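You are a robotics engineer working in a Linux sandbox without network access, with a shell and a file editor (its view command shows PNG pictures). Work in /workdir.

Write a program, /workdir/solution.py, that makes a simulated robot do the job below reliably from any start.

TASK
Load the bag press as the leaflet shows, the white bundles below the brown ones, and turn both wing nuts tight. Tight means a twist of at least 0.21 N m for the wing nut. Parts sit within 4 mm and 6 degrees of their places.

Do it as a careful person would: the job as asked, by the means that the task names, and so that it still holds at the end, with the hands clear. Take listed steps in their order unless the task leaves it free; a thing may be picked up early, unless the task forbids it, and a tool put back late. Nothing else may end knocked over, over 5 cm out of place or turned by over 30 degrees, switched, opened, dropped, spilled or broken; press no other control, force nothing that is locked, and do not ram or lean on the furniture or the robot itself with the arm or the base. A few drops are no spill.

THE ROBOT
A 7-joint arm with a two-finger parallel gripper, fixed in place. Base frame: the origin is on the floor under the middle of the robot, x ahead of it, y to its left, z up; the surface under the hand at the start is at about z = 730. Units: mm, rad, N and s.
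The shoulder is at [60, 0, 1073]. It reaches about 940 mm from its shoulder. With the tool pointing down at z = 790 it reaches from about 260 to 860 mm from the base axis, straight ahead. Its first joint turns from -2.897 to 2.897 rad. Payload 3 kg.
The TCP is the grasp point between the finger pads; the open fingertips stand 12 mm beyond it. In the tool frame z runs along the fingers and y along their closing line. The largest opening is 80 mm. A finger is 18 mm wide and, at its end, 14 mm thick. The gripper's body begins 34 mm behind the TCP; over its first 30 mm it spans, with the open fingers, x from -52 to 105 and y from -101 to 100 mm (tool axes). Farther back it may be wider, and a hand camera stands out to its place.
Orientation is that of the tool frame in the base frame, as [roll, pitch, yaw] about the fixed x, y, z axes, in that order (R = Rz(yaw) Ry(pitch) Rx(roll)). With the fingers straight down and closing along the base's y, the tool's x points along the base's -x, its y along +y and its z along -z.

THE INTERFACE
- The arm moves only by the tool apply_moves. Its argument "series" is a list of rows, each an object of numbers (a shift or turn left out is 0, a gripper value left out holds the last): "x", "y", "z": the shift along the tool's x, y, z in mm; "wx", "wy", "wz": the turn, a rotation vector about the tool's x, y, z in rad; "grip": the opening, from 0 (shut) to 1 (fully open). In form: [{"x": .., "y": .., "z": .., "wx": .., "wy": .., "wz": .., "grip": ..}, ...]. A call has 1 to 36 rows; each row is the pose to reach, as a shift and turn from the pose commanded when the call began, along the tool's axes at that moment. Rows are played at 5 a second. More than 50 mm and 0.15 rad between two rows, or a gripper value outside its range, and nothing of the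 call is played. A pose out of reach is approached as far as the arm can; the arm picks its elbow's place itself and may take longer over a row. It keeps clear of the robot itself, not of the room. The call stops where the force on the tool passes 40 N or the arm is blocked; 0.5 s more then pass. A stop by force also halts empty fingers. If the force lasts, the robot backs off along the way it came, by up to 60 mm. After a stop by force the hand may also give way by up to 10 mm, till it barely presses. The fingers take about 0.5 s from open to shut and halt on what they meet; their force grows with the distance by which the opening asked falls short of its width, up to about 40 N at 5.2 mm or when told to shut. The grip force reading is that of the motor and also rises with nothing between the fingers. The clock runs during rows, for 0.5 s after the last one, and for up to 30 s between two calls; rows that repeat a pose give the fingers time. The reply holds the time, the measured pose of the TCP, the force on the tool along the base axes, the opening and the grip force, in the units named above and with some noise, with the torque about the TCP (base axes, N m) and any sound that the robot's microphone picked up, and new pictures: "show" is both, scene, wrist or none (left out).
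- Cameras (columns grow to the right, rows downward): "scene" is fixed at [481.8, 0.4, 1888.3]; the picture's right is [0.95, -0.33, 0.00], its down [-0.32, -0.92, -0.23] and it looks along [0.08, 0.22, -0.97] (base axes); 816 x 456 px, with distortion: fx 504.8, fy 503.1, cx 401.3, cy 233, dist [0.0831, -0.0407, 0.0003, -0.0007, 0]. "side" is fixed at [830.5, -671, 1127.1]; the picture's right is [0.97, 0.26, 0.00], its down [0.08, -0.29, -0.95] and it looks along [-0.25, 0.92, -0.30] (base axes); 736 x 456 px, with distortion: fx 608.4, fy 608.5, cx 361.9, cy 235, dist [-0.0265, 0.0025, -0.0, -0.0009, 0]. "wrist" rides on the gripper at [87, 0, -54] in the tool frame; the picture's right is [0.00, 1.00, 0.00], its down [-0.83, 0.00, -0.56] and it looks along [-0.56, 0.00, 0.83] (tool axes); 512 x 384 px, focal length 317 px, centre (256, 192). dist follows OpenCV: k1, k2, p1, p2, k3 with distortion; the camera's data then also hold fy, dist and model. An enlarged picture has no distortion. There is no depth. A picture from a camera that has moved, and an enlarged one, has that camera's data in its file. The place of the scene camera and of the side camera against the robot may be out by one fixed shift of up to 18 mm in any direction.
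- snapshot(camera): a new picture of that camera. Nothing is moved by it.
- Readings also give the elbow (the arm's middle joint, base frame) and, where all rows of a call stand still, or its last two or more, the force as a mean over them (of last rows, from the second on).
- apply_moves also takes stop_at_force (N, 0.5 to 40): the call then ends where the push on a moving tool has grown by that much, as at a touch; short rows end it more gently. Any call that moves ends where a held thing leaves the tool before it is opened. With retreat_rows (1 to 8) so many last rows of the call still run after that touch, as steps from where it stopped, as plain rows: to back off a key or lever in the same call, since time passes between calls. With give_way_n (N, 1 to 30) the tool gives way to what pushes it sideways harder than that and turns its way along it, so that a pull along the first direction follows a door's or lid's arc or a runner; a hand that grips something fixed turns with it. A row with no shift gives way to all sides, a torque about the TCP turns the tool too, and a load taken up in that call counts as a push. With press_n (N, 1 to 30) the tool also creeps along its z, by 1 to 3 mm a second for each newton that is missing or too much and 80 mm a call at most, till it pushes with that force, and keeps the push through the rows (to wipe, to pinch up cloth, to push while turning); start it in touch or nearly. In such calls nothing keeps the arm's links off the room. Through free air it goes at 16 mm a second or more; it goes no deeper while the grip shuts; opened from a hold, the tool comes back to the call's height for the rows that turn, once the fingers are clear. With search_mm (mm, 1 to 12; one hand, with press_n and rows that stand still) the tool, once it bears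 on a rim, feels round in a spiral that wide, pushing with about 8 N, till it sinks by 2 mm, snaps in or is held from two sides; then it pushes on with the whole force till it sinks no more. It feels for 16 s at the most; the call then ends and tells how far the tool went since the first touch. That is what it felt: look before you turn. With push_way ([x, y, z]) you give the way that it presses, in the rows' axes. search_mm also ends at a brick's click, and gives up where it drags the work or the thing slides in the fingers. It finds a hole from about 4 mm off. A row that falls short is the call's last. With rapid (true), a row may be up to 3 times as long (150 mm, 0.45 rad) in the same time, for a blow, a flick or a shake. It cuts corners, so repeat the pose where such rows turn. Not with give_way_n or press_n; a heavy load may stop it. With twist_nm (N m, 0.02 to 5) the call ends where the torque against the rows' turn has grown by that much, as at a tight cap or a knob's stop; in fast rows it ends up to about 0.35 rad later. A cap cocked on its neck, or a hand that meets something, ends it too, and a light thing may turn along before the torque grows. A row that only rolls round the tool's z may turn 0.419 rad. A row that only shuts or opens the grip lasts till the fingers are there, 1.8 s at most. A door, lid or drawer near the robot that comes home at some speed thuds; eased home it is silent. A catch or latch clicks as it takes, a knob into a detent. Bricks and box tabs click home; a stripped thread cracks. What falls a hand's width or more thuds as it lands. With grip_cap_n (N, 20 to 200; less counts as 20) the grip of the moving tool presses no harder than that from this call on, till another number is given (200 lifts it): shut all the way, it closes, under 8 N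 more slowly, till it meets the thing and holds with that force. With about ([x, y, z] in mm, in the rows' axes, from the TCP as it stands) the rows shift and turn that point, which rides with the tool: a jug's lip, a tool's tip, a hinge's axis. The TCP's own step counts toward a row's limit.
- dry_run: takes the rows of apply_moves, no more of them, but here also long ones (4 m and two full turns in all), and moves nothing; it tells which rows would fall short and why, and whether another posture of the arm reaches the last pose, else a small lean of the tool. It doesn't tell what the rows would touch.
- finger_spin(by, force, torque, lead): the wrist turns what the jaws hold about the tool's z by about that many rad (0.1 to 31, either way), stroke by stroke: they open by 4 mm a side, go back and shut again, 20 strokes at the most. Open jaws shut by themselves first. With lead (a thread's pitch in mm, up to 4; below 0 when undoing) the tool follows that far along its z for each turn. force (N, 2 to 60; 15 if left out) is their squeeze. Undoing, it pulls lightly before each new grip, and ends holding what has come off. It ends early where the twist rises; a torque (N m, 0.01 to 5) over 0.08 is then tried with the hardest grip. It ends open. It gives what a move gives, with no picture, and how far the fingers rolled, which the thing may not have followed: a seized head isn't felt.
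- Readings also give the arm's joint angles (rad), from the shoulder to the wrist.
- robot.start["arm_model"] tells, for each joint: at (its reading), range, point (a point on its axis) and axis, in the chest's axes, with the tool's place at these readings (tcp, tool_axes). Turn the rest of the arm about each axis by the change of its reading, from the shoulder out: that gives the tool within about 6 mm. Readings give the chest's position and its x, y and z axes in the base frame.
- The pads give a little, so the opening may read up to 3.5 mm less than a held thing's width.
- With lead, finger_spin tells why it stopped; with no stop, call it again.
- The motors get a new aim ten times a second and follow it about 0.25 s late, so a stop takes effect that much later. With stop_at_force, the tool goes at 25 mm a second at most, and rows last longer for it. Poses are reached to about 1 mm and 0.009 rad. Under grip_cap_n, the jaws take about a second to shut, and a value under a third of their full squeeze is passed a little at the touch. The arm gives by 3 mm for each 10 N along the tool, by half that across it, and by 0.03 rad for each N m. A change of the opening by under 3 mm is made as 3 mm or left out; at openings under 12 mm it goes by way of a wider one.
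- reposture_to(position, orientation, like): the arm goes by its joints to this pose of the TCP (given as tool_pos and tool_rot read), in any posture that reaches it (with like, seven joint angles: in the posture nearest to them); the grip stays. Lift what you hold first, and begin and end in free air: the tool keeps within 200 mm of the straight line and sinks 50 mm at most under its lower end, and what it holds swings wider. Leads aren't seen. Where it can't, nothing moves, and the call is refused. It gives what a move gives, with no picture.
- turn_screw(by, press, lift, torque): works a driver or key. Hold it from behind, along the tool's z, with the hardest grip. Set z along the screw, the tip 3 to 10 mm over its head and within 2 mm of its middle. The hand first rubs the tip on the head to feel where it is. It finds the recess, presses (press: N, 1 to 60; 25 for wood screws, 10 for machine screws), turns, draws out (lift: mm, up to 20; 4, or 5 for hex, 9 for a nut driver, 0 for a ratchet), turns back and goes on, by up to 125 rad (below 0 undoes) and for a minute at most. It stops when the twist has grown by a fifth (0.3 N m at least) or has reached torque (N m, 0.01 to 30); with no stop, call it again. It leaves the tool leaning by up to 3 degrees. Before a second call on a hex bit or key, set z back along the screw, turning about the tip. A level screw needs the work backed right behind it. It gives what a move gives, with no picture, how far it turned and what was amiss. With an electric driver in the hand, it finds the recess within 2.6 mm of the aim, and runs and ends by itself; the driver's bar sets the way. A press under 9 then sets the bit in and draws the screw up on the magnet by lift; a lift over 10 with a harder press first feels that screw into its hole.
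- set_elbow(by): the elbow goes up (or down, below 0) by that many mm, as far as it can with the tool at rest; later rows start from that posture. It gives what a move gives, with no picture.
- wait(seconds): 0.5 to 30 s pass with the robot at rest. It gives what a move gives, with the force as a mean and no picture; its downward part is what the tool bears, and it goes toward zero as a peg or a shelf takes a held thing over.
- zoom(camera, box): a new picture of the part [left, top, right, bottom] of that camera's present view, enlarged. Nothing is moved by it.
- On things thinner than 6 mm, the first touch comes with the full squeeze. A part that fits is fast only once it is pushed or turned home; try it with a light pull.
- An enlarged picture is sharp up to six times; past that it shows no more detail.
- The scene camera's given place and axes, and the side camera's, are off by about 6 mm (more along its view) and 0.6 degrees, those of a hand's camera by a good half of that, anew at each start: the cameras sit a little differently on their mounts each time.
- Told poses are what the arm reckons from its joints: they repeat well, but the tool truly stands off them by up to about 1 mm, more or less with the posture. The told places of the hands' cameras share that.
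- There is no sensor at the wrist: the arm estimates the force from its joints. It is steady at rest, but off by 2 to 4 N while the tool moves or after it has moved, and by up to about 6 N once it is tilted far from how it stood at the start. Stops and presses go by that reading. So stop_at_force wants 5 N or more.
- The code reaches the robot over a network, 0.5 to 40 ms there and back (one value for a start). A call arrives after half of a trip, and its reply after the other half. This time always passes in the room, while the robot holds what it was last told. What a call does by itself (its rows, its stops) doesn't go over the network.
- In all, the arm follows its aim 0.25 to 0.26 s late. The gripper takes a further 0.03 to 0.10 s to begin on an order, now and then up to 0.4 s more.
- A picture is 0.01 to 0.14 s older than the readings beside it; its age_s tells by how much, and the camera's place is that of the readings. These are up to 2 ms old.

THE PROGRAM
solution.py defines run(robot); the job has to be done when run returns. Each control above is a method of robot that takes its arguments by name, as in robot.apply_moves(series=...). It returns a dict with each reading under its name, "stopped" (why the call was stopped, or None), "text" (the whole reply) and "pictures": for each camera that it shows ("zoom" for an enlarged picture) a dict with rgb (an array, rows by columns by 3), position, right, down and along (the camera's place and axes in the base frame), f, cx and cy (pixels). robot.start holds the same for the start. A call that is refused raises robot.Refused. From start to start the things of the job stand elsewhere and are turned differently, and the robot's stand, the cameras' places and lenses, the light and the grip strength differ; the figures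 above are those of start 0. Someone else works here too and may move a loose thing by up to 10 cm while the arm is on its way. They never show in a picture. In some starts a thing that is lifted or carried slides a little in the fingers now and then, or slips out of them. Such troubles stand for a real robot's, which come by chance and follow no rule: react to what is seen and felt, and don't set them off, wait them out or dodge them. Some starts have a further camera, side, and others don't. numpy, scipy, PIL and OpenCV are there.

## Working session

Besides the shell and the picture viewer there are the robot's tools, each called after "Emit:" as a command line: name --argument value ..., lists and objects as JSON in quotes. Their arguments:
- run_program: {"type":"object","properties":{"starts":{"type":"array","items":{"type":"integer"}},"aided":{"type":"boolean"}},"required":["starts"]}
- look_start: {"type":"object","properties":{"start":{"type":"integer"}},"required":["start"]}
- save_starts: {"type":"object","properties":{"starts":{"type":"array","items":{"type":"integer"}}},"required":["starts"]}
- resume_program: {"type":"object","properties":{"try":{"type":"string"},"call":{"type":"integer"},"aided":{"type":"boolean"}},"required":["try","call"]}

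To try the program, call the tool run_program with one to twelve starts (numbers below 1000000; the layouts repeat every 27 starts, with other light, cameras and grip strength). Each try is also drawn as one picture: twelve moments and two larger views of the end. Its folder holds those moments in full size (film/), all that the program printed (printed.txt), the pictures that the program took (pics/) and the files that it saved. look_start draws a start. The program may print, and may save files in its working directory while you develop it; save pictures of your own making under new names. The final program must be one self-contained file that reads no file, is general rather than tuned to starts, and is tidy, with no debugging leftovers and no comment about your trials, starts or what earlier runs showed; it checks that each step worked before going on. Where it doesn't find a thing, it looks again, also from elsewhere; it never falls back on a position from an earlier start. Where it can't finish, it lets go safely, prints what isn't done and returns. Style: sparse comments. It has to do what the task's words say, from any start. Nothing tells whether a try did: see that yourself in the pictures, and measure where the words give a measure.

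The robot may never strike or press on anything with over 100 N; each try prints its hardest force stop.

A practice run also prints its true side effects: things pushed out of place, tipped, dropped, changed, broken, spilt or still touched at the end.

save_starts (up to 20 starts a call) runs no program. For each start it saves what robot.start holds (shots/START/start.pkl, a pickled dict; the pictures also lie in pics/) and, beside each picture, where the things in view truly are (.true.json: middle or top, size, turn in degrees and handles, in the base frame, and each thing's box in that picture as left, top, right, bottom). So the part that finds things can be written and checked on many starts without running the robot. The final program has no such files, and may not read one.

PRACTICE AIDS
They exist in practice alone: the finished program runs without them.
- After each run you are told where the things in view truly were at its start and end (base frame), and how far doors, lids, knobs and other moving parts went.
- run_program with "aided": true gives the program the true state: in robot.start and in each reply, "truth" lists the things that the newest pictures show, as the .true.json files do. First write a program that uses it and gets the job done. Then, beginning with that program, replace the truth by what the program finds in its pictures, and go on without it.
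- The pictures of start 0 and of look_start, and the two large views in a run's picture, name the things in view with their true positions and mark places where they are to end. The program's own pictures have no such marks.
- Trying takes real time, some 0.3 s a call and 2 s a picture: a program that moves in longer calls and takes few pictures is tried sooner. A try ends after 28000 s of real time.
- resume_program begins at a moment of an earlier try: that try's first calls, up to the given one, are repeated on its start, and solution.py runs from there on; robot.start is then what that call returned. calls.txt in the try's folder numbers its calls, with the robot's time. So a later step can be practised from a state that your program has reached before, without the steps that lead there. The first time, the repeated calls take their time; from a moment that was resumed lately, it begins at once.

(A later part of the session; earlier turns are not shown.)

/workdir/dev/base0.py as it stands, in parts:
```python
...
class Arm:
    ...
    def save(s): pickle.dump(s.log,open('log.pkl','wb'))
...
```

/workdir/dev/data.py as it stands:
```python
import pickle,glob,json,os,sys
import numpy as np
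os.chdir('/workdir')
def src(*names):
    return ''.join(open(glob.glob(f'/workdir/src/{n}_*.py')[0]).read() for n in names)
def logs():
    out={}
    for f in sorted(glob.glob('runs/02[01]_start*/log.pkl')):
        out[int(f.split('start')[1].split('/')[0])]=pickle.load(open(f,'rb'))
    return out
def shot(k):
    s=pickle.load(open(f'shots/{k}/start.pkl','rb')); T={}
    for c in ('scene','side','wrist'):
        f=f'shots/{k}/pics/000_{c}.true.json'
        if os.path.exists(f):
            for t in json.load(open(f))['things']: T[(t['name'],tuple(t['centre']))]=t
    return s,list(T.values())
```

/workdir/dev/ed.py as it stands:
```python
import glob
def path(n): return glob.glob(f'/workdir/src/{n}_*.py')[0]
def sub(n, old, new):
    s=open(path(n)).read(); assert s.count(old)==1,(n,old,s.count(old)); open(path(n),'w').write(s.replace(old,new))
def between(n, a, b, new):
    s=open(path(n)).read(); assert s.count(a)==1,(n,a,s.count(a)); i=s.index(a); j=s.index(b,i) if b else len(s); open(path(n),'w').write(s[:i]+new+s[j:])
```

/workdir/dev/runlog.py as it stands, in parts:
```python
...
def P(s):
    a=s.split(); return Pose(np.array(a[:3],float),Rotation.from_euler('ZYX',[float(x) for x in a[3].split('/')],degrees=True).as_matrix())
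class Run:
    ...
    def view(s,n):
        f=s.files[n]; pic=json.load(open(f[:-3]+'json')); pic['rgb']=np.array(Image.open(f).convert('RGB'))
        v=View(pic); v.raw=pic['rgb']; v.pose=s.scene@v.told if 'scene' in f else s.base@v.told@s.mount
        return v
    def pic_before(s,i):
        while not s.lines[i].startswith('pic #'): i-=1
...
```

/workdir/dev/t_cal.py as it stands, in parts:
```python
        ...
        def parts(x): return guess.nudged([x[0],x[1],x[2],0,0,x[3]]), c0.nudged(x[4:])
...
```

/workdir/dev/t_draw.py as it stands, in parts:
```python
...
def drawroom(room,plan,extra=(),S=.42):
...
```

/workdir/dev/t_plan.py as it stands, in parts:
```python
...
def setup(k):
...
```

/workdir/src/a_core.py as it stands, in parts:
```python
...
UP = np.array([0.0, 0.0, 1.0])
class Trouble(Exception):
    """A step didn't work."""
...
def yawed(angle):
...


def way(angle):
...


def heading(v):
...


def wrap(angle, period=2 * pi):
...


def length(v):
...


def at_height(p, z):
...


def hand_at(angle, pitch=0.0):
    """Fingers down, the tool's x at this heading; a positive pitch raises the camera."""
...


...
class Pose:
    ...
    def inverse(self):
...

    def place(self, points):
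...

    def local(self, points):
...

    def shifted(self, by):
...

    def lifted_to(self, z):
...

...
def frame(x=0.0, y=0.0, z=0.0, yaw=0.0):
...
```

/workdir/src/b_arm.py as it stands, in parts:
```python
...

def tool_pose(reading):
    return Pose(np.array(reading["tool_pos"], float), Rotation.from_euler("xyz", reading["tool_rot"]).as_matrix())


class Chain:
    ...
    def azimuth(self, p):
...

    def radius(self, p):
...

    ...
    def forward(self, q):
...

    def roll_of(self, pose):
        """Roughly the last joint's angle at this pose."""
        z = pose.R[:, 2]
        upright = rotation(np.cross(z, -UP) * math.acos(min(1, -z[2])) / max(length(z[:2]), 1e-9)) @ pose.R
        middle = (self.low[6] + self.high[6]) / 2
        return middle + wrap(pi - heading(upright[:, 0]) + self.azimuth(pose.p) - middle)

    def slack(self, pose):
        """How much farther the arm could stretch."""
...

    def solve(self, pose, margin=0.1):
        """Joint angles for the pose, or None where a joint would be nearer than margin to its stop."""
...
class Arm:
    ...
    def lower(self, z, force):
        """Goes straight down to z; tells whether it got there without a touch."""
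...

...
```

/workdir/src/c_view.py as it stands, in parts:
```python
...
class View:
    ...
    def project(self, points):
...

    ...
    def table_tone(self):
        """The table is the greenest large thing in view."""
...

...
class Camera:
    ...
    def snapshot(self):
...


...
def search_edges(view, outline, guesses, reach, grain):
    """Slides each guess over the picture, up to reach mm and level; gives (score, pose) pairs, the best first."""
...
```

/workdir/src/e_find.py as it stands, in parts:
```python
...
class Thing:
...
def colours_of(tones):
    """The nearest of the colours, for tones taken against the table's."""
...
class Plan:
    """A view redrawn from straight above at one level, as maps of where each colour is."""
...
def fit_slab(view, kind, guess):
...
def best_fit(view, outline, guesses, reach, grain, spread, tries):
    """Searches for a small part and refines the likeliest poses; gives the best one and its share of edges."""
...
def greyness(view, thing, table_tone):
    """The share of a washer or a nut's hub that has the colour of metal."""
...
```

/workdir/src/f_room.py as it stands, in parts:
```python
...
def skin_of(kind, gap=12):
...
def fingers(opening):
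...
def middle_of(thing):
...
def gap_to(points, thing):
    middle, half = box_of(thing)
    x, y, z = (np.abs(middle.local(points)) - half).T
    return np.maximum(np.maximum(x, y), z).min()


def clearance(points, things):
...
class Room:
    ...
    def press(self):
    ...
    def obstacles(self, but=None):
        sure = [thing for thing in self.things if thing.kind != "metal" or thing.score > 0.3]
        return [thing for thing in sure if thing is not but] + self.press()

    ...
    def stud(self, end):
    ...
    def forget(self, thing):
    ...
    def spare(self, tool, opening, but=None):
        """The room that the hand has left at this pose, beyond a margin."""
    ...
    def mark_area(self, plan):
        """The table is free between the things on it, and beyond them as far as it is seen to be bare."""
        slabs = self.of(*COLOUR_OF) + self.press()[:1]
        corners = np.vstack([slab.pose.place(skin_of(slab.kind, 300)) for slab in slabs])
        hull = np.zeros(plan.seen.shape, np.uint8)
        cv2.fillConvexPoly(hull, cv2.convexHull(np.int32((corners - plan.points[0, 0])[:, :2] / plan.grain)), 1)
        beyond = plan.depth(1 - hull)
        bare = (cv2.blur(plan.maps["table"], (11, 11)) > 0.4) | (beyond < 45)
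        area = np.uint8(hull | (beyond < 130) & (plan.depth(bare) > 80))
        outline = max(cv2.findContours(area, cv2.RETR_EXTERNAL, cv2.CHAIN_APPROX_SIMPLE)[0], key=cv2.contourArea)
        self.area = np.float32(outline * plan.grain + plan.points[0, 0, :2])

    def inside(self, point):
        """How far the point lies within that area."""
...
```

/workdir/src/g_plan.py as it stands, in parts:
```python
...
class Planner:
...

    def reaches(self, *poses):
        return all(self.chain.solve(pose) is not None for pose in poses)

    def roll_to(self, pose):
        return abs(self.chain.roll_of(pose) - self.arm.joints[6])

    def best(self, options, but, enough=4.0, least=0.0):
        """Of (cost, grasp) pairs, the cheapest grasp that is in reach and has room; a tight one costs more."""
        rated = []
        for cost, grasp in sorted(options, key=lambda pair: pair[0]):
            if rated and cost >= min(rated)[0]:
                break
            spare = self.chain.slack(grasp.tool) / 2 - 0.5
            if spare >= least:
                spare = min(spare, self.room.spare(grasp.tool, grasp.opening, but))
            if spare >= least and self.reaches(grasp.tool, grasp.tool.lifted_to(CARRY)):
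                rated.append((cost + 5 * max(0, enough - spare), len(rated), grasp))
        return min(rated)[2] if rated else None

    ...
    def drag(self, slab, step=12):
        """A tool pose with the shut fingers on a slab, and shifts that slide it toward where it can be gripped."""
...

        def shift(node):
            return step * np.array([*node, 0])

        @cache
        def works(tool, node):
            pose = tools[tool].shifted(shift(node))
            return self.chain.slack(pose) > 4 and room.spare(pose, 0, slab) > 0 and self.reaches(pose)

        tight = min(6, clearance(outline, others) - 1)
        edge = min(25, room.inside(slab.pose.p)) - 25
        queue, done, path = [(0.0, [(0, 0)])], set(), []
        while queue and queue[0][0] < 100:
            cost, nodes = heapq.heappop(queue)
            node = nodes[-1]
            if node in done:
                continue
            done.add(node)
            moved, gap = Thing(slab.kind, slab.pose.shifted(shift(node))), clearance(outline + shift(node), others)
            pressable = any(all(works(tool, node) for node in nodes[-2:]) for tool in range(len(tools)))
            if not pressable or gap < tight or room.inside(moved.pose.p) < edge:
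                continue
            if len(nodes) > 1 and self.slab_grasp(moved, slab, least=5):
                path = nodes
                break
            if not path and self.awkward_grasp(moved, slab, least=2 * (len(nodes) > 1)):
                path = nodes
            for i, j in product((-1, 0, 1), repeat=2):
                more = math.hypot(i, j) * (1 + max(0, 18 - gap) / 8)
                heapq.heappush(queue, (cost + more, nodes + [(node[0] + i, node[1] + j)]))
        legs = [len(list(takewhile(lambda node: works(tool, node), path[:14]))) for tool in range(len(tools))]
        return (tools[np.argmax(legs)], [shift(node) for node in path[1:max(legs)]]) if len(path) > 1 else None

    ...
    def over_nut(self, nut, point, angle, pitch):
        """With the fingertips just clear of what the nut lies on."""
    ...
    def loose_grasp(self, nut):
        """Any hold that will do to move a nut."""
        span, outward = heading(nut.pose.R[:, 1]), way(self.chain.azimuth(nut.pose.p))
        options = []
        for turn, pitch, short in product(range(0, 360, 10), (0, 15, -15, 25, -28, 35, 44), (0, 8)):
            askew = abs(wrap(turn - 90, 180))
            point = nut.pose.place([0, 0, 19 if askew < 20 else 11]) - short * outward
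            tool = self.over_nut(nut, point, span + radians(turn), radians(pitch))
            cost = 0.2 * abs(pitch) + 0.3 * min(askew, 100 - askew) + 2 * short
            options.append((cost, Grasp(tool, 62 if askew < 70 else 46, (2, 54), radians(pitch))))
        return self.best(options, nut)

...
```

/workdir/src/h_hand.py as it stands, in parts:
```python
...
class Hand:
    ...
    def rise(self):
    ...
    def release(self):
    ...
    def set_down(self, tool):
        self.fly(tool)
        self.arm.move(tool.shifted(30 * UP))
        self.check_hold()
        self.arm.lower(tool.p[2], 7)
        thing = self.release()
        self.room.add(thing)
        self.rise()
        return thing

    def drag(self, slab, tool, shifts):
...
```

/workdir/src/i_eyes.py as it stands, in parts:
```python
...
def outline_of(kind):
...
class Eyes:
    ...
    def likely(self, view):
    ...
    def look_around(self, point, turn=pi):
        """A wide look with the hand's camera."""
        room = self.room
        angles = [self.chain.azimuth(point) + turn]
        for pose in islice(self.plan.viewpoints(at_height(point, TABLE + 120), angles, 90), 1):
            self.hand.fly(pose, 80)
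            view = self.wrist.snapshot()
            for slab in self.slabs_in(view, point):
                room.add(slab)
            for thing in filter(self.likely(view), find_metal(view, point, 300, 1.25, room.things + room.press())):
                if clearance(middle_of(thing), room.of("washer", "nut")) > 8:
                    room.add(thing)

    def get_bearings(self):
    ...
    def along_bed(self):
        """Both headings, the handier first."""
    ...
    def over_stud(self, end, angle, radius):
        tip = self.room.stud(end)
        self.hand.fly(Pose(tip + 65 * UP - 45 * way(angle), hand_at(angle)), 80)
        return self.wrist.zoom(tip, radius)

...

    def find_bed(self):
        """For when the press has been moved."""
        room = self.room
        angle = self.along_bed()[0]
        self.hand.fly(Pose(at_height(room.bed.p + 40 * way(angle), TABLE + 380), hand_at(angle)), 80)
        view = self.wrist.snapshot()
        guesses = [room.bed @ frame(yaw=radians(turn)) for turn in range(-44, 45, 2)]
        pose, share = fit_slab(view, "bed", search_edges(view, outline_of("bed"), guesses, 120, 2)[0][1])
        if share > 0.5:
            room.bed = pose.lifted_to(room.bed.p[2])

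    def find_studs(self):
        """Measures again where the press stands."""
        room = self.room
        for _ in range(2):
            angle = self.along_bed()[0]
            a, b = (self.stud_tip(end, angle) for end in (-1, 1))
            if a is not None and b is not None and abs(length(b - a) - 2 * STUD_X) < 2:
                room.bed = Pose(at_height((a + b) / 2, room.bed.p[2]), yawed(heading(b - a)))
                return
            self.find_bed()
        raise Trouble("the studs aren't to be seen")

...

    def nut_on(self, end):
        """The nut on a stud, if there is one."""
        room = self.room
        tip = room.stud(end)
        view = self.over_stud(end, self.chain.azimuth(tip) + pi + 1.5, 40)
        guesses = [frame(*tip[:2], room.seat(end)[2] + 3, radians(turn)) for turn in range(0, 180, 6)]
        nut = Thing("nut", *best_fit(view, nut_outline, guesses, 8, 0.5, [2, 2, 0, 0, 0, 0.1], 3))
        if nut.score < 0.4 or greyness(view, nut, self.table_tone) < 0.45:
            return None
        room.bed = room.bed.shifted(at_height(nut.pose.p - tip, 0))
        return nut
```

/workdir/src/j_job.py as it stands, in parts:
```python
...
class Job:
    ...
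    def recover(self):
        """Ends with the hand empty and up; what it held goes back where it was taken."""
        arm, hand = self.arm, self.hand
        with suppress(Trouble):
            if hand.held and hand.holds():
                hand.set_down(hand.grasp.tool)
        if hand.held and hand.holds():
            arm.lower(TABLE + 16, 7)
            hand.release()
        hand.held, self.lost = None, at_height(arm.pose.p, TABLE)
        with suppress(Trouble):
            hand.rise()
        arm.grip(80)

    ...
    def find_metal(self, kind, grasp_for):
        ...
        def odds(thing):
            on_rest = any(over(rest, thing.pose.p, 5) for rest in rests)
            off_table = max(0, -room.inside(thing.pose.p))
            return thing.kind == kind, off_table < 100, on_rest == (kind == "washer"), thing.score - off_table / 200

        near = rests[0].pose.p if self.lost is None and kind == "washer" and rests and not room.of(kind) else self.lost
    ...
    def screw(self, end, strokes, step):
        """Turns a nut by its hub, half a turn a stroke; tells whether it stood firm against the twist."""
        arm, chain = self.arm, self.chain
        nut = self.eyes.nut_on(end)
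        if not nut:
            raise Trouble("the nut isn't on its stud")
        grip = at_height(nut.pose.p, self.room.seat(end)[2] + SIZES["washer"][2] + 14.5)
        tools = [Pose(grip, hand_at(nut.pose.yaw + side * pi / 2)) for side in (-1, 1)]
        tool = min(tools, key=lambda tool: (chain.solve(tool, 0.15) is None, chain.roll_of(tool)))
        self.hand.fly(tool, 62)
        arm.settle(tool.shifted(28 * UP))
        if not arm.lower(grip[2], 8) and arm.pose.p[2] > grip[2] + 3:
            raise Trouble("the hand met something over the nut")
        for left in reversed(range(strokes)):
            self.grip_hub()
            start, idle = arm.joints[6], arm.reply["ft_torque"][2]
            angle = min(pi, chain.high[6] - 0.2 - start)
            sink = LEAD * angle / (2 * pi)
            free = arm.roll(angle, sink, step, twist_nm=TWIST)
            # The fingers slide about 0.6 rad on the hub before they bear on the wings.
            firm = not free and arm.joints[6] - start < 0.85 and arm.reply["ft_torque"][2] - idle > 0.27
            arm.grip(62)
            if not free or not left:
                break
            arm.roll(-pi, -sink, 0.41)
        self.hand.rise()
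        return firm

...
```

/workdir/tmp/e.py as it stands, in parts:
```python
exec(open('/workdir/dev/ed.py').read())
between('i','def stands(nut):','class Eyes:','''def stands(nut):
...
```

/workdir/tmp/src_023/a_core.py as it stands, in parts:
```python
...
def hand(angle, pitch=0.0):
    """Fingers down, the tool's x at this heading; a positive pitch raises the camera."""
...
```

```bash
cd /workdir; grep -v 'key ' runs/025_start1/log.txt | awk '/> lay_slab beam/{f=1} f' | head -42 | cut -c1-200; grep -n 'slabs_in' runs/025_start1/log.txt | cut -c1-260 | head -30
```

```text
> lay_slab beam #261
  > measure_slab beam<889.0 -6.9 730.0 115.9/0.0/0.0>0.74 #261
    reposture #264
    pic #265 wrist
    = slabs_in . [889.0, -6.9, 730.0] -> [beam<888.7 -7.0 730.0 115.7/0.0/0.0>0.84]
  < measure_slab beam<888.7 -7.0 730.0 115.7/0.0/0.0>0.84
  = drag beam<888.7 -7.0 730.0 115.7/0.0/0.0>0.84 -> [<894.0 -8.8 765.9 h-19.3/15.0> [[0, -12, 0] [0, -24, 0] [0, -36, 0] [0, -48, 0] +9]]
  > drag beam<888.7 -7.0 730.0 115.7/0.0/0.0>0.84 <894.0 -8.8 765.9 h-19.3/15.0> [[0, -12, 0] [0, -24, 0] [0, -36, 0] [0, -48, 0] +9] #265
    reposture #268
    reposture #270
    = lower 762.92 6 -> False <893.4 -8.8 766.8 h-19.4/15.1> F [-0.9, -0.6, 1.4] T 0.13 op 0.00 2: the force on the tool chang
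  > measure_slab beam<877.7 -161.0 730.0 115.7/0.0/0.0>0.84 #275
    reposture #278
    reposture #280
    pic #281 wrist
    = slabs_in . [877.7, -161.0, 730.0] -> [beam<877.3 -160.2 730.0 115.3/0.0/0.0>0.85]
  < measure_slab beam<877.3 -160.2 730.0 115.3/0.0/0.0>0.85
  = drag beam<877.3 -160.2 730.0 115.3/0.0/0.0>0.85 -> None
  > pick beam<877.3 -160.2 730.0 115.3/0.0/0.0>0.85 None #281
  !! pick there is no room to get at the beam
> recover #281
  = grip 80 -> 79.70 <843.9 -91.1 925.4 h115.8/0.1> F [0.0, -0.5, -0.1] T -0.01 op 79.70 
> slab_laid beam #282
  reposture #284
  pic #285 wrist
  . fit_stud 0.93
  = stud_tip -1 1.57 -> [725.1, -120.1, 872.1]
  pic #287 wrist
  . fit_stud 0.88
  = stud_tip 1 1.57 -> [725.8, 95.8, 872.1]
  = find_studs -> None <725.5 -12.1 730.1 89.8/0.0/0.0>
  pic #289 wrist
  = top_slab beam -> None
< slab_laid False
> lay_slab beam #289
  reposture #291
  pic #292 wrist
  = slabs_in . [844.0, -91.0, 730.0] -> [beam<877.9 -159.8 730.0 115.2/0.0/0.0>0.81]
  = look_around [844.0, -91.0, 730.0] -> None metal<574.0 504.7 730.0 0.0/0.0/0.0>0.53 metal<666.0 502.7 730.0 0.0/0.0/0.0>0.53 metal<818.0 254.7 730.0 0.0/0.0/0.0>0.22 metal<682.0 530.7 730.0 0.0/0.0
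  > measure_slab beam<877.9 -159.8 730.0 115.2/0.0/0.0>0.81 #292
    reposture #294
    pic #295 wrist
25:  = slabs_in . [725.4, -12.2, 730.1] -> [beam<889.3 -6.4 730.0 115.9/0.0/0.0>0.83]
26:  = slabs_in . [725.4, -12.2, 730.1] -> [brown bundle<658.0 188.4 730.0 0.8/0.0/0.0>0.64]
32:    = slabs_in . [562.8, -57.8, 730.0] -> [white bundle<561.8 -58.2 730.0 103.1/0.0/0.0>0.82 board<682.0 -205.8 730.0 175.7/0.0/0.0>0.62]
55:  = slabs_in . [566.3, -77.8, 730.0] -> [white bundle<589.2 15.7 730.0 104.1/0.0/0.0>0.82 board<682.1 -205.8 730.0 175.6/0.0/0.0>0.84]
59:    = slabs_in . [561.8, -58.2, 730.0] -> []
62:    = slabs_in . [561.8, -58.2, 730.0] -> [white bundle<589.7 15.1 730.0 104.2/0.0/0.0>0.75]
64:    = slabs_in . [589.7, 15.1, 730.0] -> [white bundle<588.9 16.0 730.0 103.8/0.0/0.0>0.81 board<682.1 -205.9 730.0 175.2/0.0/0.0>0.73]
95:    = slabs_in . [682.1, -205.9, 730.0] -> [board<682.3 -206.2 730.0 175.6/0.0/0.0>0.89 board<732.6 -313.3 730.0 2.2/0.0/0.0>0.86]
130:    = slabs_in . [663.3, 278.7, 730.0] -> [white bundle<664.0 278.3 730.0 176.8/0.0/0.0>0.84 brown bundle<658.0 189.0 730.0 1.9/0.0/0.0>0.61 brown bundle<625.5 374.1 730.0 9.3/0.0/0.0>0.64]
161:    = slabs_in . [670.4, -469.7, 730.0] -> [board<669.5 -469.8 730.0 161.5/0.0/0.0>0.87 board<732.4 -313.5 730.0 2.4/0.0/0.0>0.84]
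195:    = slabs_in . [658.0, 189.0, 730.0] -> [brown bundle<657.9 188.3 730.0 2.4/0.0/0.0>0.77]
226:    = slabs_in . [732.4, -313.5, 730.0] -> [board<732.5 -313.7 730.0 2.3/0.0/0.0>0.86]
235:    = slabs_in . [709.7, -291.4, 730.0] -> [board<708.9 -292.0 730.0 2.2/0.0/0.0>0.88]
269:    = slabs_in . [625.5, 374.1, 730.0] -> [brown bundle<625.5 374.5 730.0 9.2/0.0/0.0>0.78]
300:    = slabs_in . [889.0, -6.9, 730.0] -> [beam<888.7 -7.0 730.0 115.7/0.0/0.0>0.84]
311:    = slabs_in . [877.7, -161.0, 730.0] -> [beam<877.3 -160.2 730.0 115.3/0.0/0.0>0.85]
333:  = slabs_in . [844.0, -91.0, 730.0] -> [beam<877.9 -159.8 730.0 115.2/0.0/0.0>0.81]
338:    = slabs_in . [877.9, -159.8, 730.0] -> [beam<877.2 -159.9 730.0 115.3/0.0/0.0>0.83]
358:  = slabs_in . [844.7, -89.1, 730.0] -> [beam<877.8 -160.0 730.0 115.2/0.0/0.0>0.80]
362:    = slabs_in . [877.8, -160.0, 730.0] -> [beam<877.5 -160.0 730.0 115.3/0.0/0.0>0.85]
384:  = slabs_in . [844.0, -89.8, 730.0] -> [beam<877.5 -159.4 730.0 115.2/0.0/0.0>0.79]
389:    = slabs_in . [877.5, -159.4, 730.0] -> [beam<877.4 -159.6 730.0 115.3/0.0/0.0>0.85]
409:  = slabs_in . [844.1, -88.7, 730.0] -> [beam<877.2 -159.1 730.0 115.2/0.0/0.0>0.79]
413:    = slabs_in . [877.2, -159.1, 730.0] -> [beam<877.2 -159.6 730.0 115.3/0.0/0.0>0.86]
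435:  = slabs_in . [844.1, -88.1, 730.0] -> [beam<877.5 -159.1 730.0 115.2/0.0/0.0>0.79]
440:    = slabs_in . [877.5, -159.1, 730.0] -> [beam<877.2 -159.6 730.0 115.3/0.0/0.0>0.86]
460:  = slabs_in . [844.3, -88.8, 730.0] -> [beam<877.5 -159.3 730.0 115.2/0.0/0.0>0.79]
464:    = slabs_in . [877.5, -159.3, 730.0] -> [beam<877.2 -159.7 730.0 115.3/0.0/0.0>0.85]
486:  = slabs_in . [844.1, -88.7, 730.0] -> [beam<877.4 -159.1 730.0 115.2/0.0/0.0>0.79]
491:    = slabs_in . [877.4, -159.1, 730.0] -> [beam<877.2 -159.7 730.0 115.3/0.0/0.0>0.86]
```

```bash
cd /workdir; cat > dev/t_p7.py <<'E'
exec(open('/workdir/dev/runlog.py').read())
r=Run('025_start1')
ns=[n for n,f in r.files.items() if 'scene' in f]
v=r.view(ns[0]); pl=Plan(v,r.bed.p,1000,TABLE,4)
ims=[cv2.resize(v.raw,(687,384)),]
w=r.view([n for n in r.files if n>480][1]); print([n for n in r.files if n>470][:8])
i=[i for i,l in enumerate(r.lines) if l.startswith('= look_around')][-1]; w=r.view(r.pic_before(i))
t=w.tones-w.table_tone(); c=colours_of(t); m=np.zeros_like(w.raw); m[c['grey']]=(255,255,255); m[c['table']]=(0,120,100); m[c['wood']]=(200,150,50); m[c['red']]=(200,0,0)
Image.fromarray(np.hstack([ims[0],w.raw,m])).resize((1283,288)).save('tmp/m1.png')
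E
python3 dev/t_p7.py
```

```text
Traceback (most recent call last):
  File "/workdir/dev/t_p7.py", line 6, in <module>
    w=r.view([n for n in r.files if n>480][1]); print([n for n in r.files if n>470][:8])
             ~~~~~~~~~~~~~~~~~~~~~~~~~~~~~^^^
IndexError: list index out of range
```

View /workdir/tmp/m1.png

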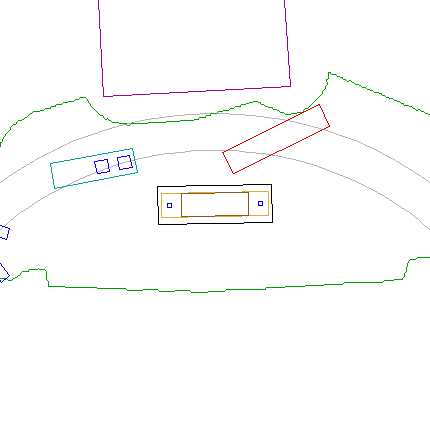

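```bash
cd /workdir; sed -i '/^w=r.view(\[n for/d' dev/t_p7.py; python3 dev/t_p7.py
```

```text
(no output)
```

View /workdir/tmp/m1.png

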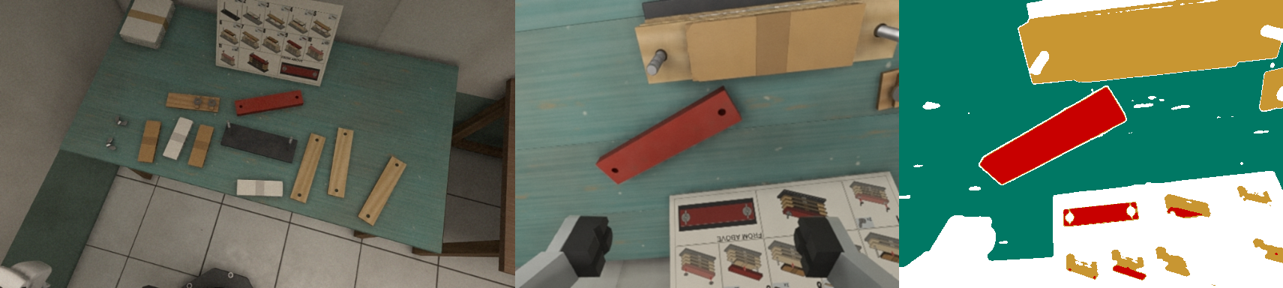

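```bash
cd /workdir; cat > dev/t_p6.py <<'E'
exec(open('/workdir/dev/runlog.py').read())
exec(open('/workdir/dev/t_draw.py').read().rsplit("if __name__",1)[0])
def things(l): return [Thing(k.strip(),P(p),float(s)) for k,p,s in re.findall(r'([a-z ]+)<([^>]*)>([\d.]+)',l.split('None')[1])]
r=Run('025_start1'); room,plan=setup(1); room.bed=r.bed
room.things=things([l for l in r.lines if l.startswith('= read_scene')][1])
v=r.view([n for n,f in r.files.items() if 'scene' in f][0]); room.mark_area(Plan(v,r.bed.p,1000,TABLE,4))
for kind in ORDER[:-1]:
    room.forget(room.of(kind)[0]); room.parts.append(Thing(kind,frame(z=room.top())))
b=room.of('beam')[0]; b.pose=frame(877.3,-160.2,730,radians(115.3))
print(plan.drag(b), room.inside(b.pose.p))
Image.fromarray(drawroom(room,plan)).save('tmp/m1.png')
for pitch in (15,25,35):
  for turn in range(0,360,15):
    R=hand_at(b.pose.yaw+radians(turn),radians(pitch)); t=Pose(b.pose.place([0,0,22])-R@[-9,0,12],R)
    if plan.chain.slack(t)>4: print(pitch,turn,round(plan.chain.slack(t)),round(room.spare(t,0,b),1),plan.reaches(t))
E
python3 dev/t_p6.py
```

```text
(Pose(p=array([ 879.84, -161.96,  766.68]), R=array([[ 0.75, -0.57,  0.35],
       [-0.52, -0.82, -0.24],
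       [ 0.42,  0.  , -0.91]])), [array([  0, -12,   0]), array([  0, -24,   0]), array([  0, -36,   0]), array([  0, -48,   0]), array([  0, -60,   0]), array([  0, -72,   0]), array([  0, -84,   0]), array([  0, -96,   0]), array([ -12, -108,    0]), array([ -24, -120,    0]), array([ -36, -120,    0]), array([ -48, -120,    0]), array([ -60, -120,    0])]) 65.21360820277897
15 210 4 28.3 True
15 225 7 28.3 True
15 240 7 28.3 True
15 255 5 28.3 False
25 180 6 -4.8 True
25 195 19 5.9 True
25 210 28 15.5 True
25 225 32 18.5 True
25 240 32 18.5 True
25 255 29 13.0 False
25 270 21 2.5 False
25 285 9 -4.6 True
35 180 18 -8.7 True
35 195 35 -5.5 True
35 210 45 2.5 True
35 225 50 6.5 True
35 240 50 5.4 False
35 255 46 -1.4 False
35 270 36 -8.7 False
35 285 21 -7.6 True
```

```bash
cd /workdir; grep look_around runs/025_start6/log.txt | sed 's# 730.0 0.0/0.0/0.0##g' | sed -n '2,4p' | cut -c1-900; grep -A6 'start_nut' runs/025_start3/log.txt | grep -v key | sed -n '20,60p' | cut -c1-160
```

```text
  = look_around [348.8, 722.4, 730.0] -> None metal<1004.6 -35.0>0.43 metal<191.3 729.9>0.47 metal<413.8 599.9>0.47 metal<406.3 687.4>0.40 metal<360.1 719.9>0.40 metal<523.8 782.4>0.21 metal<567.6 737.4>0.20
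  = look_around [342.3, 727.7, 730.0] -> None metal<1004.6 -35.0>0.43 metal<567.6 737.4>0.20 metal<191.1 730.2>0.47 metal<414.8 600.2>0.47 metal<361.1 720.2>0.41 metal<63.6 935.2>0.29 metal<524.8 781.4>0.20
      = look_around [293.2, 523.8, 730.0] -> None metal<1004.6 -35.0>0.43 metal<567.6 737.4>0.20 metal<63.6 935.2>0.29 metal<524.8 781.4>0.20 metal<413.2 597.5>0.48 metal<239.4 532.5>0.29
    = stud_tip 1 5.56 -> None
    reposture #578
    pic #579 wrist
    = find_bed -> None <354.4 475.7 730.1 138.5/0.0/0.0>
--
  !! start_nut the stud isn't to be seen
> recover #585
  = grip 80 -> 80.00 <324.4 501.1 1109.6 h138.6/0.3> F [0.8, 0.0, 1.9] T -0.06 op 80.00 
reposture #589
pic #590 wrist
  truth stud [324.0, 494.0, 880.0] [324.0, 493.0, 862.0]
. best_fit [<276.0 552.9 863.1 61.3/0.0/0.0> 0.27]
--
  > start_nut 1 #592
    pic #594 wrist
    . fit_stud 0.16
    = stud_tip 1 5.56 -> None
    reposture #596
    pic #597 wrist
    = find_bed -> None <378.9 435.4 730.1 138.7/0.0/0.0>
--
  !! start_nut the stud isn't to be seen
> recover #603
  = grip 80 -> 80.00 <348.2 460.7 1110.1 h139.0/0.1> F [-0.1, -0.1, 1.8] T -0.03 op 80.00 
reposture #607
pic #608 wrist
  truth stud [324.0, 494.0, 880.0] [324.0, 493.0, 862.0]
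. best_fit [<307.4 510.1 863.1 29.4/0.0/0.0> 0.27]
--
  > start_nut 1 #610
    pic #612 wrist
    . fit_stud 0.16
    = stud_tip 1 5.56 -> None
    reposture #614
    pic #615 wrist
    = find_bed -> None <378.9 435.4 730.1 138.7/0.0/0.0>
--
  !! start_nut the stud isn't to be seen
> recover #620
  = grip 80 -> 80.00 <348.9 461.9 1110.3 h138.7/-0.1> F [-0.3, -0.7, 0.5] T 0.05 op 80.00 
reposture #624
```

```bash
cd /workdir; cat > /tmp/e1.py <<'E'
exec(open('/workdir/dev/ed.py').read())
sub('b','''    def roll_of(self, pose):''','''    def limbs(self, q):
        """The middles of balls of LIMB_RADIUS that make up the wrist and the forearm."""
        _, points, axes = self.forward(q)
        offsets = np.array([(0, -15), (0, 35), (0, 80), (-70, 70), (-140, 45), (-210, 0)])
        return np.vstack([points[5] + offsets @ axes[4:6], (points[5] + points[6]) / 2])

    def roll_of(self, pose):''')
sub('b','''def tool_pose(reading):''','''LIMB_RADIUS = 56.0


def tool_pose(reading):''')
sub('f','''    x, y, z = (np.abs(middle.local(points)) - half).T
    return np.maximum(np.maximum(x, y), z).min()
''','''    beyond = np.abs(middle.local(points)) - half
    return np.min(np.linalg.norm(np.maximum(beyond, 0), axis=-1) + np.minimum(beyond.max(-1), 0))
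''')
sub('f','''thing.score > 0.3]''','''thing.score > 0.22]''')
sub('f','''        corners = np.vstack([slab.pose.place(skin_of(slab.kind, 300)) for slab in slabs])
''','''        corners = np.vstack([slab.pose.place(skin_of(slab.kind, 300)) for slab in slabs]
                            + [leaflet.pose.place([(-200, 0, 0), (200, 0, 0)]) for leaflet in self.of("leaflet")])
''')
sub('g','''        return all(self.chain.solve(pose) is not None for pose in poses)
''','''        things = self.room.press() + self.room.of("leaflet")
        postures = (self.chain.solve(pose) for pose in poses)
        return all(q is not None and clearance(self.chain.limbs(q), things) > LIMB_RADIUS for q in postures)
''')
sub('g','''        def shift(node):
            return step * np.array([*node, 0])
''','''        def shift(node):
            return yawed(self.chain.azimuth(top)) @ [*node, 0] * step
''')
sub('g','''queue[0][0] < 100''','''queue[0][0] < 150''')
sub('g','''            for i, j in product((-1, 0, 1), repeat=2):
                more = math.hypot(i, j) * (1 + max(0, 18 - gap) / 8)
''','''            # Fingertips that push away from the shoulder tend to dig in.
            for i, j in product((-1, 0, 1), repeat=2):
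                more = math.hypot(i, j) * (1 + max(0, 18 - gap) / 8 + 8 * (i > 0))
''')
between('i','    def find_bed(self):','    def find_studs(self):','''    def find_bed(self):
        """For when the press has been moved: looks for its topmost long part."""
        room = self.room
        part = [part for part in room.parts if part.kind in ("bed", "board", "beam")][-1]
        angle = self.along_bed()[0]
        self.hand.fly(Pose(at_height(room.bed.p + 40 * way(angle), part.pose.p[2] + TABLE + 320), hand_at(angle)), 80)
        view = self.wrist.snapshot()
        guesses = [room.bed @ part.pose @ frame(yaw=radians(turn)) for turn in range(-44, 45, 2)]
        found = search_edges(view, outline_of(part.kind), guesses, 120, 2)[:4]
        pose, share = max((fit_slab(view, part.kind, pose) for _, pose in found), key=lambda pair: pair[1])
        if share > 0.55:
            room.bed = pose.lifted_to(room.bed.p[2])

''')
between('i','    def nut_on(self, end):',None,'''    def nut_on(self, end):
        """The nut on a stud, if there is one."""
        room = self.room
        tip = room.stud(end)
        view = self.over_stud(end, self.chain.azimuth(tip) + pi + 1.5, 40)
        guesses = [frame(*tip - depth * UP, radians(turn)) for depth in (3, 7, 11) for turn in range(0, 180, 6)]
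        nut = Thing("nut", *best_fit(view, nut_outline, guesses, 8, 0.5, [2, 2, 3, 0, 0, 0.1], 5))
        if nut.score < 0.43 or greyness(view, nut, self.table_tone) < 0.45:
            return None
        sight = view.pose.p - nut.pose.p
        nut.pose = nut.pose.shifted(sight * (tip[2] - 7 - nut.pose.p[2]) / sight[2])
        room.bed = room.bed.shifted(at_height(nut.pose.p - tip, 0))
        return nut


''')
sub('i','''tip + 65 * UP - 45 * way(angle), hand_at(angle)), 80)''','''tip + 70 * UP - 55 * way(angle), hand_at(angle)), 80)''')
sub('i','''            for thing in filter(self.likely(view), find_metal(view, point, 300, 1.25, room.things + room.press())):
                if clearance(middle_of(thing), room.of("washer", "nut")) > 8:
                    room.add(thing)
''','''            own = view.project(np.vstack([self.arm.pose.place(fingers(80)), *map(room.stud, (-1, 1))]))
            for thing in filter(self.likely(view), find_metal(view, point, 300, 1.25, room.things + room.press())):
                apart = np.linalg.norm(own - view.project(middle_of(thing)), axis=1).min() > 20
                if apart and clearance(middle_of(thing), room.of("washer", "nut")) > 8:
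                    room.add(thing)
''')
sub('h','''        self.arm.lower(tool.p[2], 7)
        thing = self.release()
''','''        self.arm.lower(tool.p[2], 7)
        if self.arm.pose.p[2] > tool.p[2] + 6:
            self.room.add(Thing("metal", frame(*tool.p[:2], TABLE), 0.5))
            raise Trouble(f"something lies where the {self.held.kind} was to go")
        thing = self.release()
''')
sub('j','''            return thing.kind == kind, off_table < 100, on_rest == (kind == "washer"), thing.score - off_table / 200
''','''            fallen = self.lost is not None and length(thing.pose.p - self.lost) < 130 and thing.score > 0.22
            return (fallen, thing.kind == kind, off_table < 100, on_rest == (kind == "washer"),
                    thing.score - off_table / 200)
''')
sub('j','''        nut = self.eyes.nut_on(end)
        if not nut:
            raise Trouble("the nut isn't on its stud")
''','''        nut = self.eyes.nut_on(end)
        if not nut:
            self.eyes.find_bed()
            raise Trouble("the nut isn't on its stud")
''')
sub('j','''        hand.release()
        hand.rise()

    def put_nut''','''        room.parts.append(Thing("metal", room.bed.inverse() @ Pose(tip + 3 * UP, room.bed.R)))
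        hand.release()
        hand.rise()

    def put_nut''')
E
python3 /tmp/e1.py; time python3 dev/t_plan.py 2>&1 | sort -n
```

```text
0 3s bro:23/15 bea:24/0 raise42 loose35
1 17s bea:156/15 bea:96/15 bea:33/15 w755/-8 w755/-8 raise-20 loose-15
2 42s boa:48/0 bea:156/0 bea:48/0 raise30 raise35
3 4s bro:43/0 loose35 loose35
4 0s loose0 loose-15
5 1s w758/0 loose0 loose0
6 4s bea:163/25 bea:37/15 raise35 loose-15
7 24s boa:59/0 bea:26/0 raise-26 raise42
8 1s raise35 raise30
9 1s boa:23/15 loose0 loose-15
10 31s bea:156/0 raise42 loose-15
11 35s whi:53/15 bea:12/0 raise42 loose35
12 36s whi:156/35 whi:160/35 whi:24/15 bea:12/0 raise35 raise42
13 26s bea:160/0 raise42 loose15
14 2s bea:36/15 w758/0 raise42 loose15
15 12s bro:59/25 w758/0 raise-20 loose0
16 21s whi:26/0 bro:24/0 bea:156/0 bea:12/0 raise35 loose0
17 1s bro:37/15 w758/0 loose0 loose15
18 38s bea:156/0 bea:59/0 raise35 loose35
19 8s boa:48/0 bro:23/0 raise42 loose0
20 5s boa:48/0 raise42 loose0
21 7s boa:53/0 raise-26 loose0
22 4s bea:36/0 raise35 loose35
23 0s raise42 loose-15
24 32s boa:48/0 bea:132/0 w758/0 loose-15 loose-15
25 5s boa:48/0 boa:83/25 loose-15 loose0
26 106s bea:157/0 bea:156/0 bea:96/15 w758/0 raise-20 FAIL nut
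real	4m38.107s
user	7m48.195s
sys	0m0.611s
```

```bash
cd /workdir; cat > /tmp/e1.py <<'E'
exec(open('/workdir/dev/ed.py').read())
sub('g','''        queue, done, path = [(0.0, [(0, 0)])], set(), []
        while queue and queue[0][0] < 150:
''','''        queue, done, path, limit = [(0.0, [(0, 0)])], set(), [], 150
        while queue and queue[0][0] < limit:
''')
sub('g','''                path = nodes
            for i''','''                path, limit = nodes, cost + 14
            for i''')
E
python3 /tmp/e1.py; cat > dev/t_p8.py <<'E'
exec(open('/workdir/dev/t_plan.py').read().split("if __name__")[0])
np.set_printoptions(precision=0,suppress=True)
room,plan=setup(26); ch=plan.chain
for kind in ORDER:
    room.forget(room.of(kind)[0]); room.parts.append(Thing(kind,frame(z=room.top())))
nut=max(room.of('nut'),key=lambda n:ch.radius(n.pose.p)); print(nut.pose.p,ch.radius(nut.pose.p),math.degrees(ch.azimuth(nut.pose.p)),nut.pose.R*10,room.stud(1),room.stud(-1))
span, outward = heading(nut.pose.R[:, 1]), way(ch.azimuth(nut.pose.p))
for turn, pitch, short in product(range(0, 360, 10), (35,40,44), (0, 8)):
    askew = abs(wrap(turn - 90, 180)); point = nut.pose.place([0, 0, 19 if askew < 20 else 11]) - short * outward
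    t=plan.over_nut(nut, point, span + radians(turn), radians(pitch)); q=ch.solve(t)
    if q is not None: print(turn,pitch,short,'h',round(math.degrees(t.yaw)),'slack',round(ch.slack(t)),'spare',round(room.spare(t,62,nut),1),'limb',round(clearance(ch.limbs(q),room.press())),[round(clearance(p,room.press())) for p in ch.limbs(q)])
E
python3 dev/t_p8.py
```

```text
[481. 773. 739.] 880.3823560061537 61.41593201738208 [[  0.   5.   9.]
 [ -0.   9.  -5.]
 [-10.   0.   0.]] [372. 519. 872.] [538. 381. 872.]
0 35 8 h 63 slack 7 spare -27.3 limb 46 [46, 61, 97, 88, 99, 146, 112]
0 40 0 h 63 slack 3 spare -27.9 limb 44 [44, 61, 98, 80, 84, 131, 111]
0 40 8 h 63 slack 11 spare -24.8 limb 35 [35, 57, 96, 83, 93, 141, 104]
0 44 0 h 63 slack 5 spare -27.5 limb 37 [37, 59, 99, 79, 80, 126, 106]
0 44 8 h 63 slack 12 spare -20.9 limb 28 [28, 59, 100, 84, 89, 135, 98]
330 40 8 h 33 slack 4 spare 3.9 limb 56 [64, 56, 77, 59, 80, 146, 118]
330 44 8 h 33 slack 7 spare 0.8 limb 43 [62, 45, 59, 43, 74, 147, 114]
340 35 8 h 43 slack 4 spare -1.3 limb 58 [59, 58, 85, 71, 88, 147, 117]
340 40 0 h 43 slack 1 spare -2.5 limb 55 [56, 55, 81, 60, 69, 131, 117]
340 40 8 h 43 slack 8 spare 4.0 limb 42 [55, 42, 65, 49, 77, 145, 111]
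340 44 0 h 43 slack 3 spare 0.8 limb 42 [55, 42, 61, 43, 60, 131, 113]
340 44 8 h 43 slack 11 spare 0.8 limb 29 [55, 31, 44, 29, 69, 143, 107]
350 35 8 h 53 slack 6 spare -16.2 limb 51 [51, 55, 88, 75, 91, 146, 113]
350 40 0 h 53 slack 3 spare -17.5 limb 50 [50, 51, 82, 62, 72, 131, 113]
350 40 8 h 53 slack 10 spare -11.0 limb 40 [45, 40, 71, 55, 78, 142, 105]
350 44 0 h 53 slack 4 spare -13.4 limb 39 [47, 39, 66, 47, 61, 126, 108]
350 44 8 h 53 slack 12 spare -6.9 limb 28 [45, 28, 51, 35, 66, 136, 101]Traceback (most recent call last):
  File "/tmp/e1.py", line 7, in <module>
    sub('g','''                path = nodes
    ~~~^^^^^^^^^^^^^^^^^^^^^^^^^^^^^^^^^^^^
                for i''','''                path, limit = nodes, cost + 14
                ^^^^^^^^^^^^^^^^^^^^^^^^^^^^^^^^^^^^^^^^^^^^^^^^^^^^^^^^^^
                for i''')
                ^^^^^^^^^
  File "<string>", line 4, in sub
AssertionError: ('g', '                path = nodes\n            for i', 0)
```

```bash
cd /workdir; cat > /tmp/e1.py <<'E'
exec(open('/workdir/dev/ed.py').read())
sub('g','''least=2 * (len(nodes) > 1)):
                path = nodes
''','''least=2 * (len(nodes) > 1)):
                path, limit = nodes, cost + 14
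''')
between('g','    def reaches(self, *poses):','    def roll_to','''    def leeway(self, pose):
        """The room that the wrist and the forearm have left at this pose; below 0 where it is out of reach."""
        joints = self.chain.solve(pose)
        if joints is None:
            return -math.inf
        return clearance(self.chain.limbs(joints), self.room.press() + self.room.of("leaflet")) - LIMB_RADIUS

    def reaches(self, *poses):
        return all(self.leeway(pose) > 3 for pose in poses)

''')
sub('g','''            if spare >= least and self.reaches(grasp.tool, grasp.tool.lifted_to(CARRY)):
''','''            if spare >= least:
                spare = min(spare, self.leeway(grasp.tool) / 2, self.leeway(grasp.tool.lifted_to(CARRY)))
            if spare >= least:
''')
sub('b','LIMB_RADIUS = 56.0','LIMB_RADIUS = 52.0')
sub('g','(0, 15, -15, 25, -28, 35, 44), (0, 8)):','(0, 15, -15, 25, -28, 32, 38, 44), (0, 8, 14)):')
sub('g','+ 2 * short','+ short')
E
python3 /tmp/e1.py; time python3 dev/t_plan.py 2>&1 | sort -n
```

```text
0 3s bro:23/15 bea:24/0 raise42 loose32
1 18s bea:156/15 bea:96/15 bea:33/15 w755/-8 w755/-8 raise-20 loose-15
2 44s boa:48/0 bea:156/0 bea:48/0 raise30 raise35
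3 5s bro:43/0 loose32 loose32
4 1s loose0 loose-15
5 1s w758/0 loose0 loose0
6 4s bea:163/25 bea:37/15 raise35 loose-15
7 25s boa:59/0 bea:26/0 raise-26 raise42
8 1s raise35 raise30
9 2s boa:23/15 loose0 loose-15
10 33s bea:156/0 raise42 loose-15
11 38s whi:53/15 bea:12/0 raise42 loose38
12 36s whi:33/25 awk11/24 bea:12/0 raise35 raise42
13 29s bea:160/0 raise-20 raise42
14 3s bea:36/15 w758/0 raise42 loose15
15 14s bro:59/25 w758/0 raise-20 loose0
16 23s whi:26/0 bro:24/0 bea:156/0 bea:12/0 raise35 loose0
17 2s bro:37/15 w758/0 loose0 loose15
18 41s bea:156/0 bea:59/0 raise35 loose38
19 8s boa:48/0 bro:23/0 raise42 loose0
20 7s boa:48/0 raise42 loose0
21 8s boa:53/0 raise-26 loose0
22 5s bea:36/0 raise35 loose32
23 1s raise42 loose-15
24 33s boa:48/0 bea:132/0 w758/0 loose-15 loose-15
25 5s boa:48/0 boa:83/25 loose-15 loose0
26 62s bea:157/0 bea:12/0 w758/0 raise-20 loose38
real	4m6.713s
user	7m29.679s
sys	0m0.725s
```

```bash
cd /workdir; grep -h -A7 '> drag' runs/02[345]_start*/log.txt | grep -E '> drag|STOP|measure_slab' | cut -c1-175 | head -40; cat src/a_core.py > solution.py; cat >> solution.py <<'E'
def tool_pose(reading):
    return Pose(np.array(reading["tool_pos"], float), Rotation.from_euler("xyz", reading["tool_rot"]).as_matrix())
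def run(robot):
    r=robot.start; aim=tool_pose(r); p0=aim.p.copy(); p0[2]=763.4
    for sh in [(0,0),(1,0),(2,0),(3,0),(4,0),(5,0),(6,0),(8,0),(10,0),(14,0),(20,0)]:
        goal=p0+[*sh,0]; d=(goal-aim.p)@aim.R
        r=robot.apply_moves(series=[dict(x=d[0],y=d[1],z=d[2])]*2)
        aim=tool_pose(r) if r['stopped'] else Pose(goal,aim.R)
        print(sh,r['tool_pos'],r['force'],r['ft_torque'],str(r['stopped'])[:60])
        if r['stopped']: break
E
```

```text
  > drag beam<888.9 -6.6 730.0 115.7/0.0/0.0>0.84 #247
  > measure_slab beam<888.9 -6.6 730.0 115.7/0.0/0.0>0.84 #248
  > drag beam<888.8 -7.0 730.0 115.7/0.0/0.0>0.86 #250
  > measure_slab beam<888.8 -7.0 730.0 115.7/0.0/0.0>0.86 #251
  > drag beam<888.9 -6.9 730.0 115.7/0.0/0.0>0.86 #253
  > measure_slab beam<888.9 -6.9 730.0 115.7/0.0/0.0>0.86 #254
  > drag beam<888.9 -6.8 730.0 115.7/0.0/0.0>0.86 #256
  > measure_slab beam<888.9 -6.8 730.0 115.7/0.0/0.0>0.86 #257
  > drag beam<888.9 -6.7 730.0 115.7/0.0/0.0>0.86 #259
  > measure_slab beam<888.9 -6.7 730.0 115.7/0.0/0.0>0.86 #260
  > drag beam<888.7 -6.8 730.0 115.7/0.0/0.0>0.86 #262
  > drag board<596.0 318.1 730.0 38.5/0.0/0.0>0.92 #190
  > measure_slab board<638.3 304.3 730.0 38.5/0.0/0.0>0.92 #196
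  > drag beam<517.1 575.3 730.0 128.8/0.0/0.0>0.86 #253
  > measure_slab beam<518.3 618.3 730.0 128.8/0.0/0.0>0.86 #260
  > drag brown bundle<250.7 549.9 730.0 45.0/0.0/0.0>0.74 #222
  > measure_slab brown bundle<250.7 549.9 730.0 45.0/0.0/0.0>0.74 #223
  > drag brown bundle<251.2 550.2 730.0 44.9/0.0/0.0>0.79 #225
  > measure_slab brown bundle<251.2 550.2 730.0 44.9/0.0/0.0>0.79 #226
  > drag brown bundle<251.0 550.0 730.0 45.0/0.0/0.0>0.77 #228
  > measure_slab brown bundle<251.0 550.0 730.0 45.0/0.0/0.0>0.77 #229
  > drag brown bundle<250.9 549.8 730.0 45.0/0.0/0.0>0.75 #231
  > measure_slab brown bundle<250.9 549.8 730.0 45.0/0.0/0.0>0.75 #232
  > drag brown bundle<251.0 549.8 730.0 45.0/0.0/0.0>0.76 #234
  > measure_slab brown bundle<251.0 549.8 730.0 45.0/0.0/0.0>0.76 #235
  > drag brown bundle<251.3 550.0 730.0 44.9/0.0/0.0>0.76 #237
  > drag beam<455.1 749.8 730.0 138.0/0.0/0.0>0.93 #246
  > measure_slab beam<455.1 749.8 730.0 138.0/0.0/0.0>0.93 #247
  > drag beam<455.1 749.8 730.0 138.0/0.0/0.0>0.92 #249
  > measure_slab beam<455.1 749.8 730.0 138.0/0.0/0.0>0.92 #250
  > drag beam<455.1 749.9 730.0 138.0/0.0/0.0>0.92 #252
  > measure_slab beam<455.1 749.9 730.0 138.0/0.0/0.0>0.92 #253
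  > drag beam<455.0 749.8 730.0 138.0/0.0/0.0>0.93 #255
  > measure_slab beam<455.0 749.8 730.0 138.0/0.0/0.0>0.93 #256
  > drag beam<455.0 749.7 730.0 138.0/0.0/0.0>0.93 #258
  > measure_slab beam<455.0 749.7 730.0 138.0/0.0/0.0>0.93 #259
  > drag beam<455.0 749.7 730.0 138.0/0.0/0.0>0.92 #261
  > drag board<510.8 -251.2 730.0 2.2/0.0/0.0>0.97 #78
  > measure_slab board<469.9 -238.9 730.0 2.2/0.0/0.0>0.97 #83
  < measure_slab board<468.8 -237.5 730.0 2.3/0.0/0.0>0.98
```

Emit:
resume_program --try "025_start6" --call 274

```text
start 6: the program ran to its end; ended at 422 s after 2 calls; force stops 1, the hardest at 40 N; side effects: none; picture: runs/027_start6/film.png
truly, at the start (base frame, mm): press bed middle [511.0, 425.0, 801.0], turned -40.0 degrees; white bag bundle middle [246.0, 573.0, 738.0], turned 47.0 degrees; press board middle [627.0, 262.0, 735.0], turned 47.0 degrees; white bag bundle middle [411.0, 340.0, 738.0], turned -60.0 degrees; press board middle [711.0, 230.0, 735.0], turned 45.0 degrees; brown bag bundle middle [308.0, 505.0, 738.0], turned 47.0 degrees; press board middle [846.0, 136.0, 735.0], turned -97.0 degrees; brown bag bundle middle [127.0, 650.0, 738.0], turned -16.0 degrees; press beam middle [454.0, 750.0, 741.0], turned -42.0 degrees; washer middle [358.0, 716.0, 748.0], turned -36.0 degrees; washer middle [402.0, 683.0, 748.0], turned -36.0 degrees; wing nut middle [186.0, 727.0, 739.0], turned -139.0 degrees; wing nut middle [416.0, 597.0, 739.0], turned -32.0 degrees
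truly, at the end (base frame, mm): press bed middle [511.0, 425.0, 801.0], turned -40.0 degrees; white bag bundle middle [511.0, 425.0, 777.0], turned -40.0 degrees; press board middle [511.0, 425.0, 764.0], turned -40.0 degrees; white bag bundle middle [513.0, 425.0, 752.0], turned -39.0 degrees; press board middle [511.0, 425.0, 790.0], turned 140.0 degrees; brown bag bundle middle [510.0, 425.0, 803.0], turned -40.0 degrees; press board middle [511.0, 424.0, 816.0], turned -40.0 degrees; brown bag bundle middle [511.0, 424.0, 829.0], turned -39.0 degrees; press beam middle [527.0, 677.0, 741.0], turned -41.0 degrees; washer middle [358.0, 716.0, 748.0], turned -36.0 degrees; wing nut middle [186.0, 727.0, 739.0], turned -139.0 degrees; wing nut middle [416.0, 597.0, 739.0], turned -32.0 degrees; leaflet middle [713.0, 735.0, 863.0], turned -46.0 degrees; washer rest middle [342.0, 727.0, 738.0], turned -36.0 degrees
(0, 0) [534.3, 681.0, 766.0] [-1.0, -0.1, 4.8] [0.07, -0.21, -0.13] None
(1, 0) [534.2, 681.2, 765.9] [1.4, 0.6, 1.3] [0.11, -0.03, -0.01] stopped in row 2: the force on the tool passed its limit at
```

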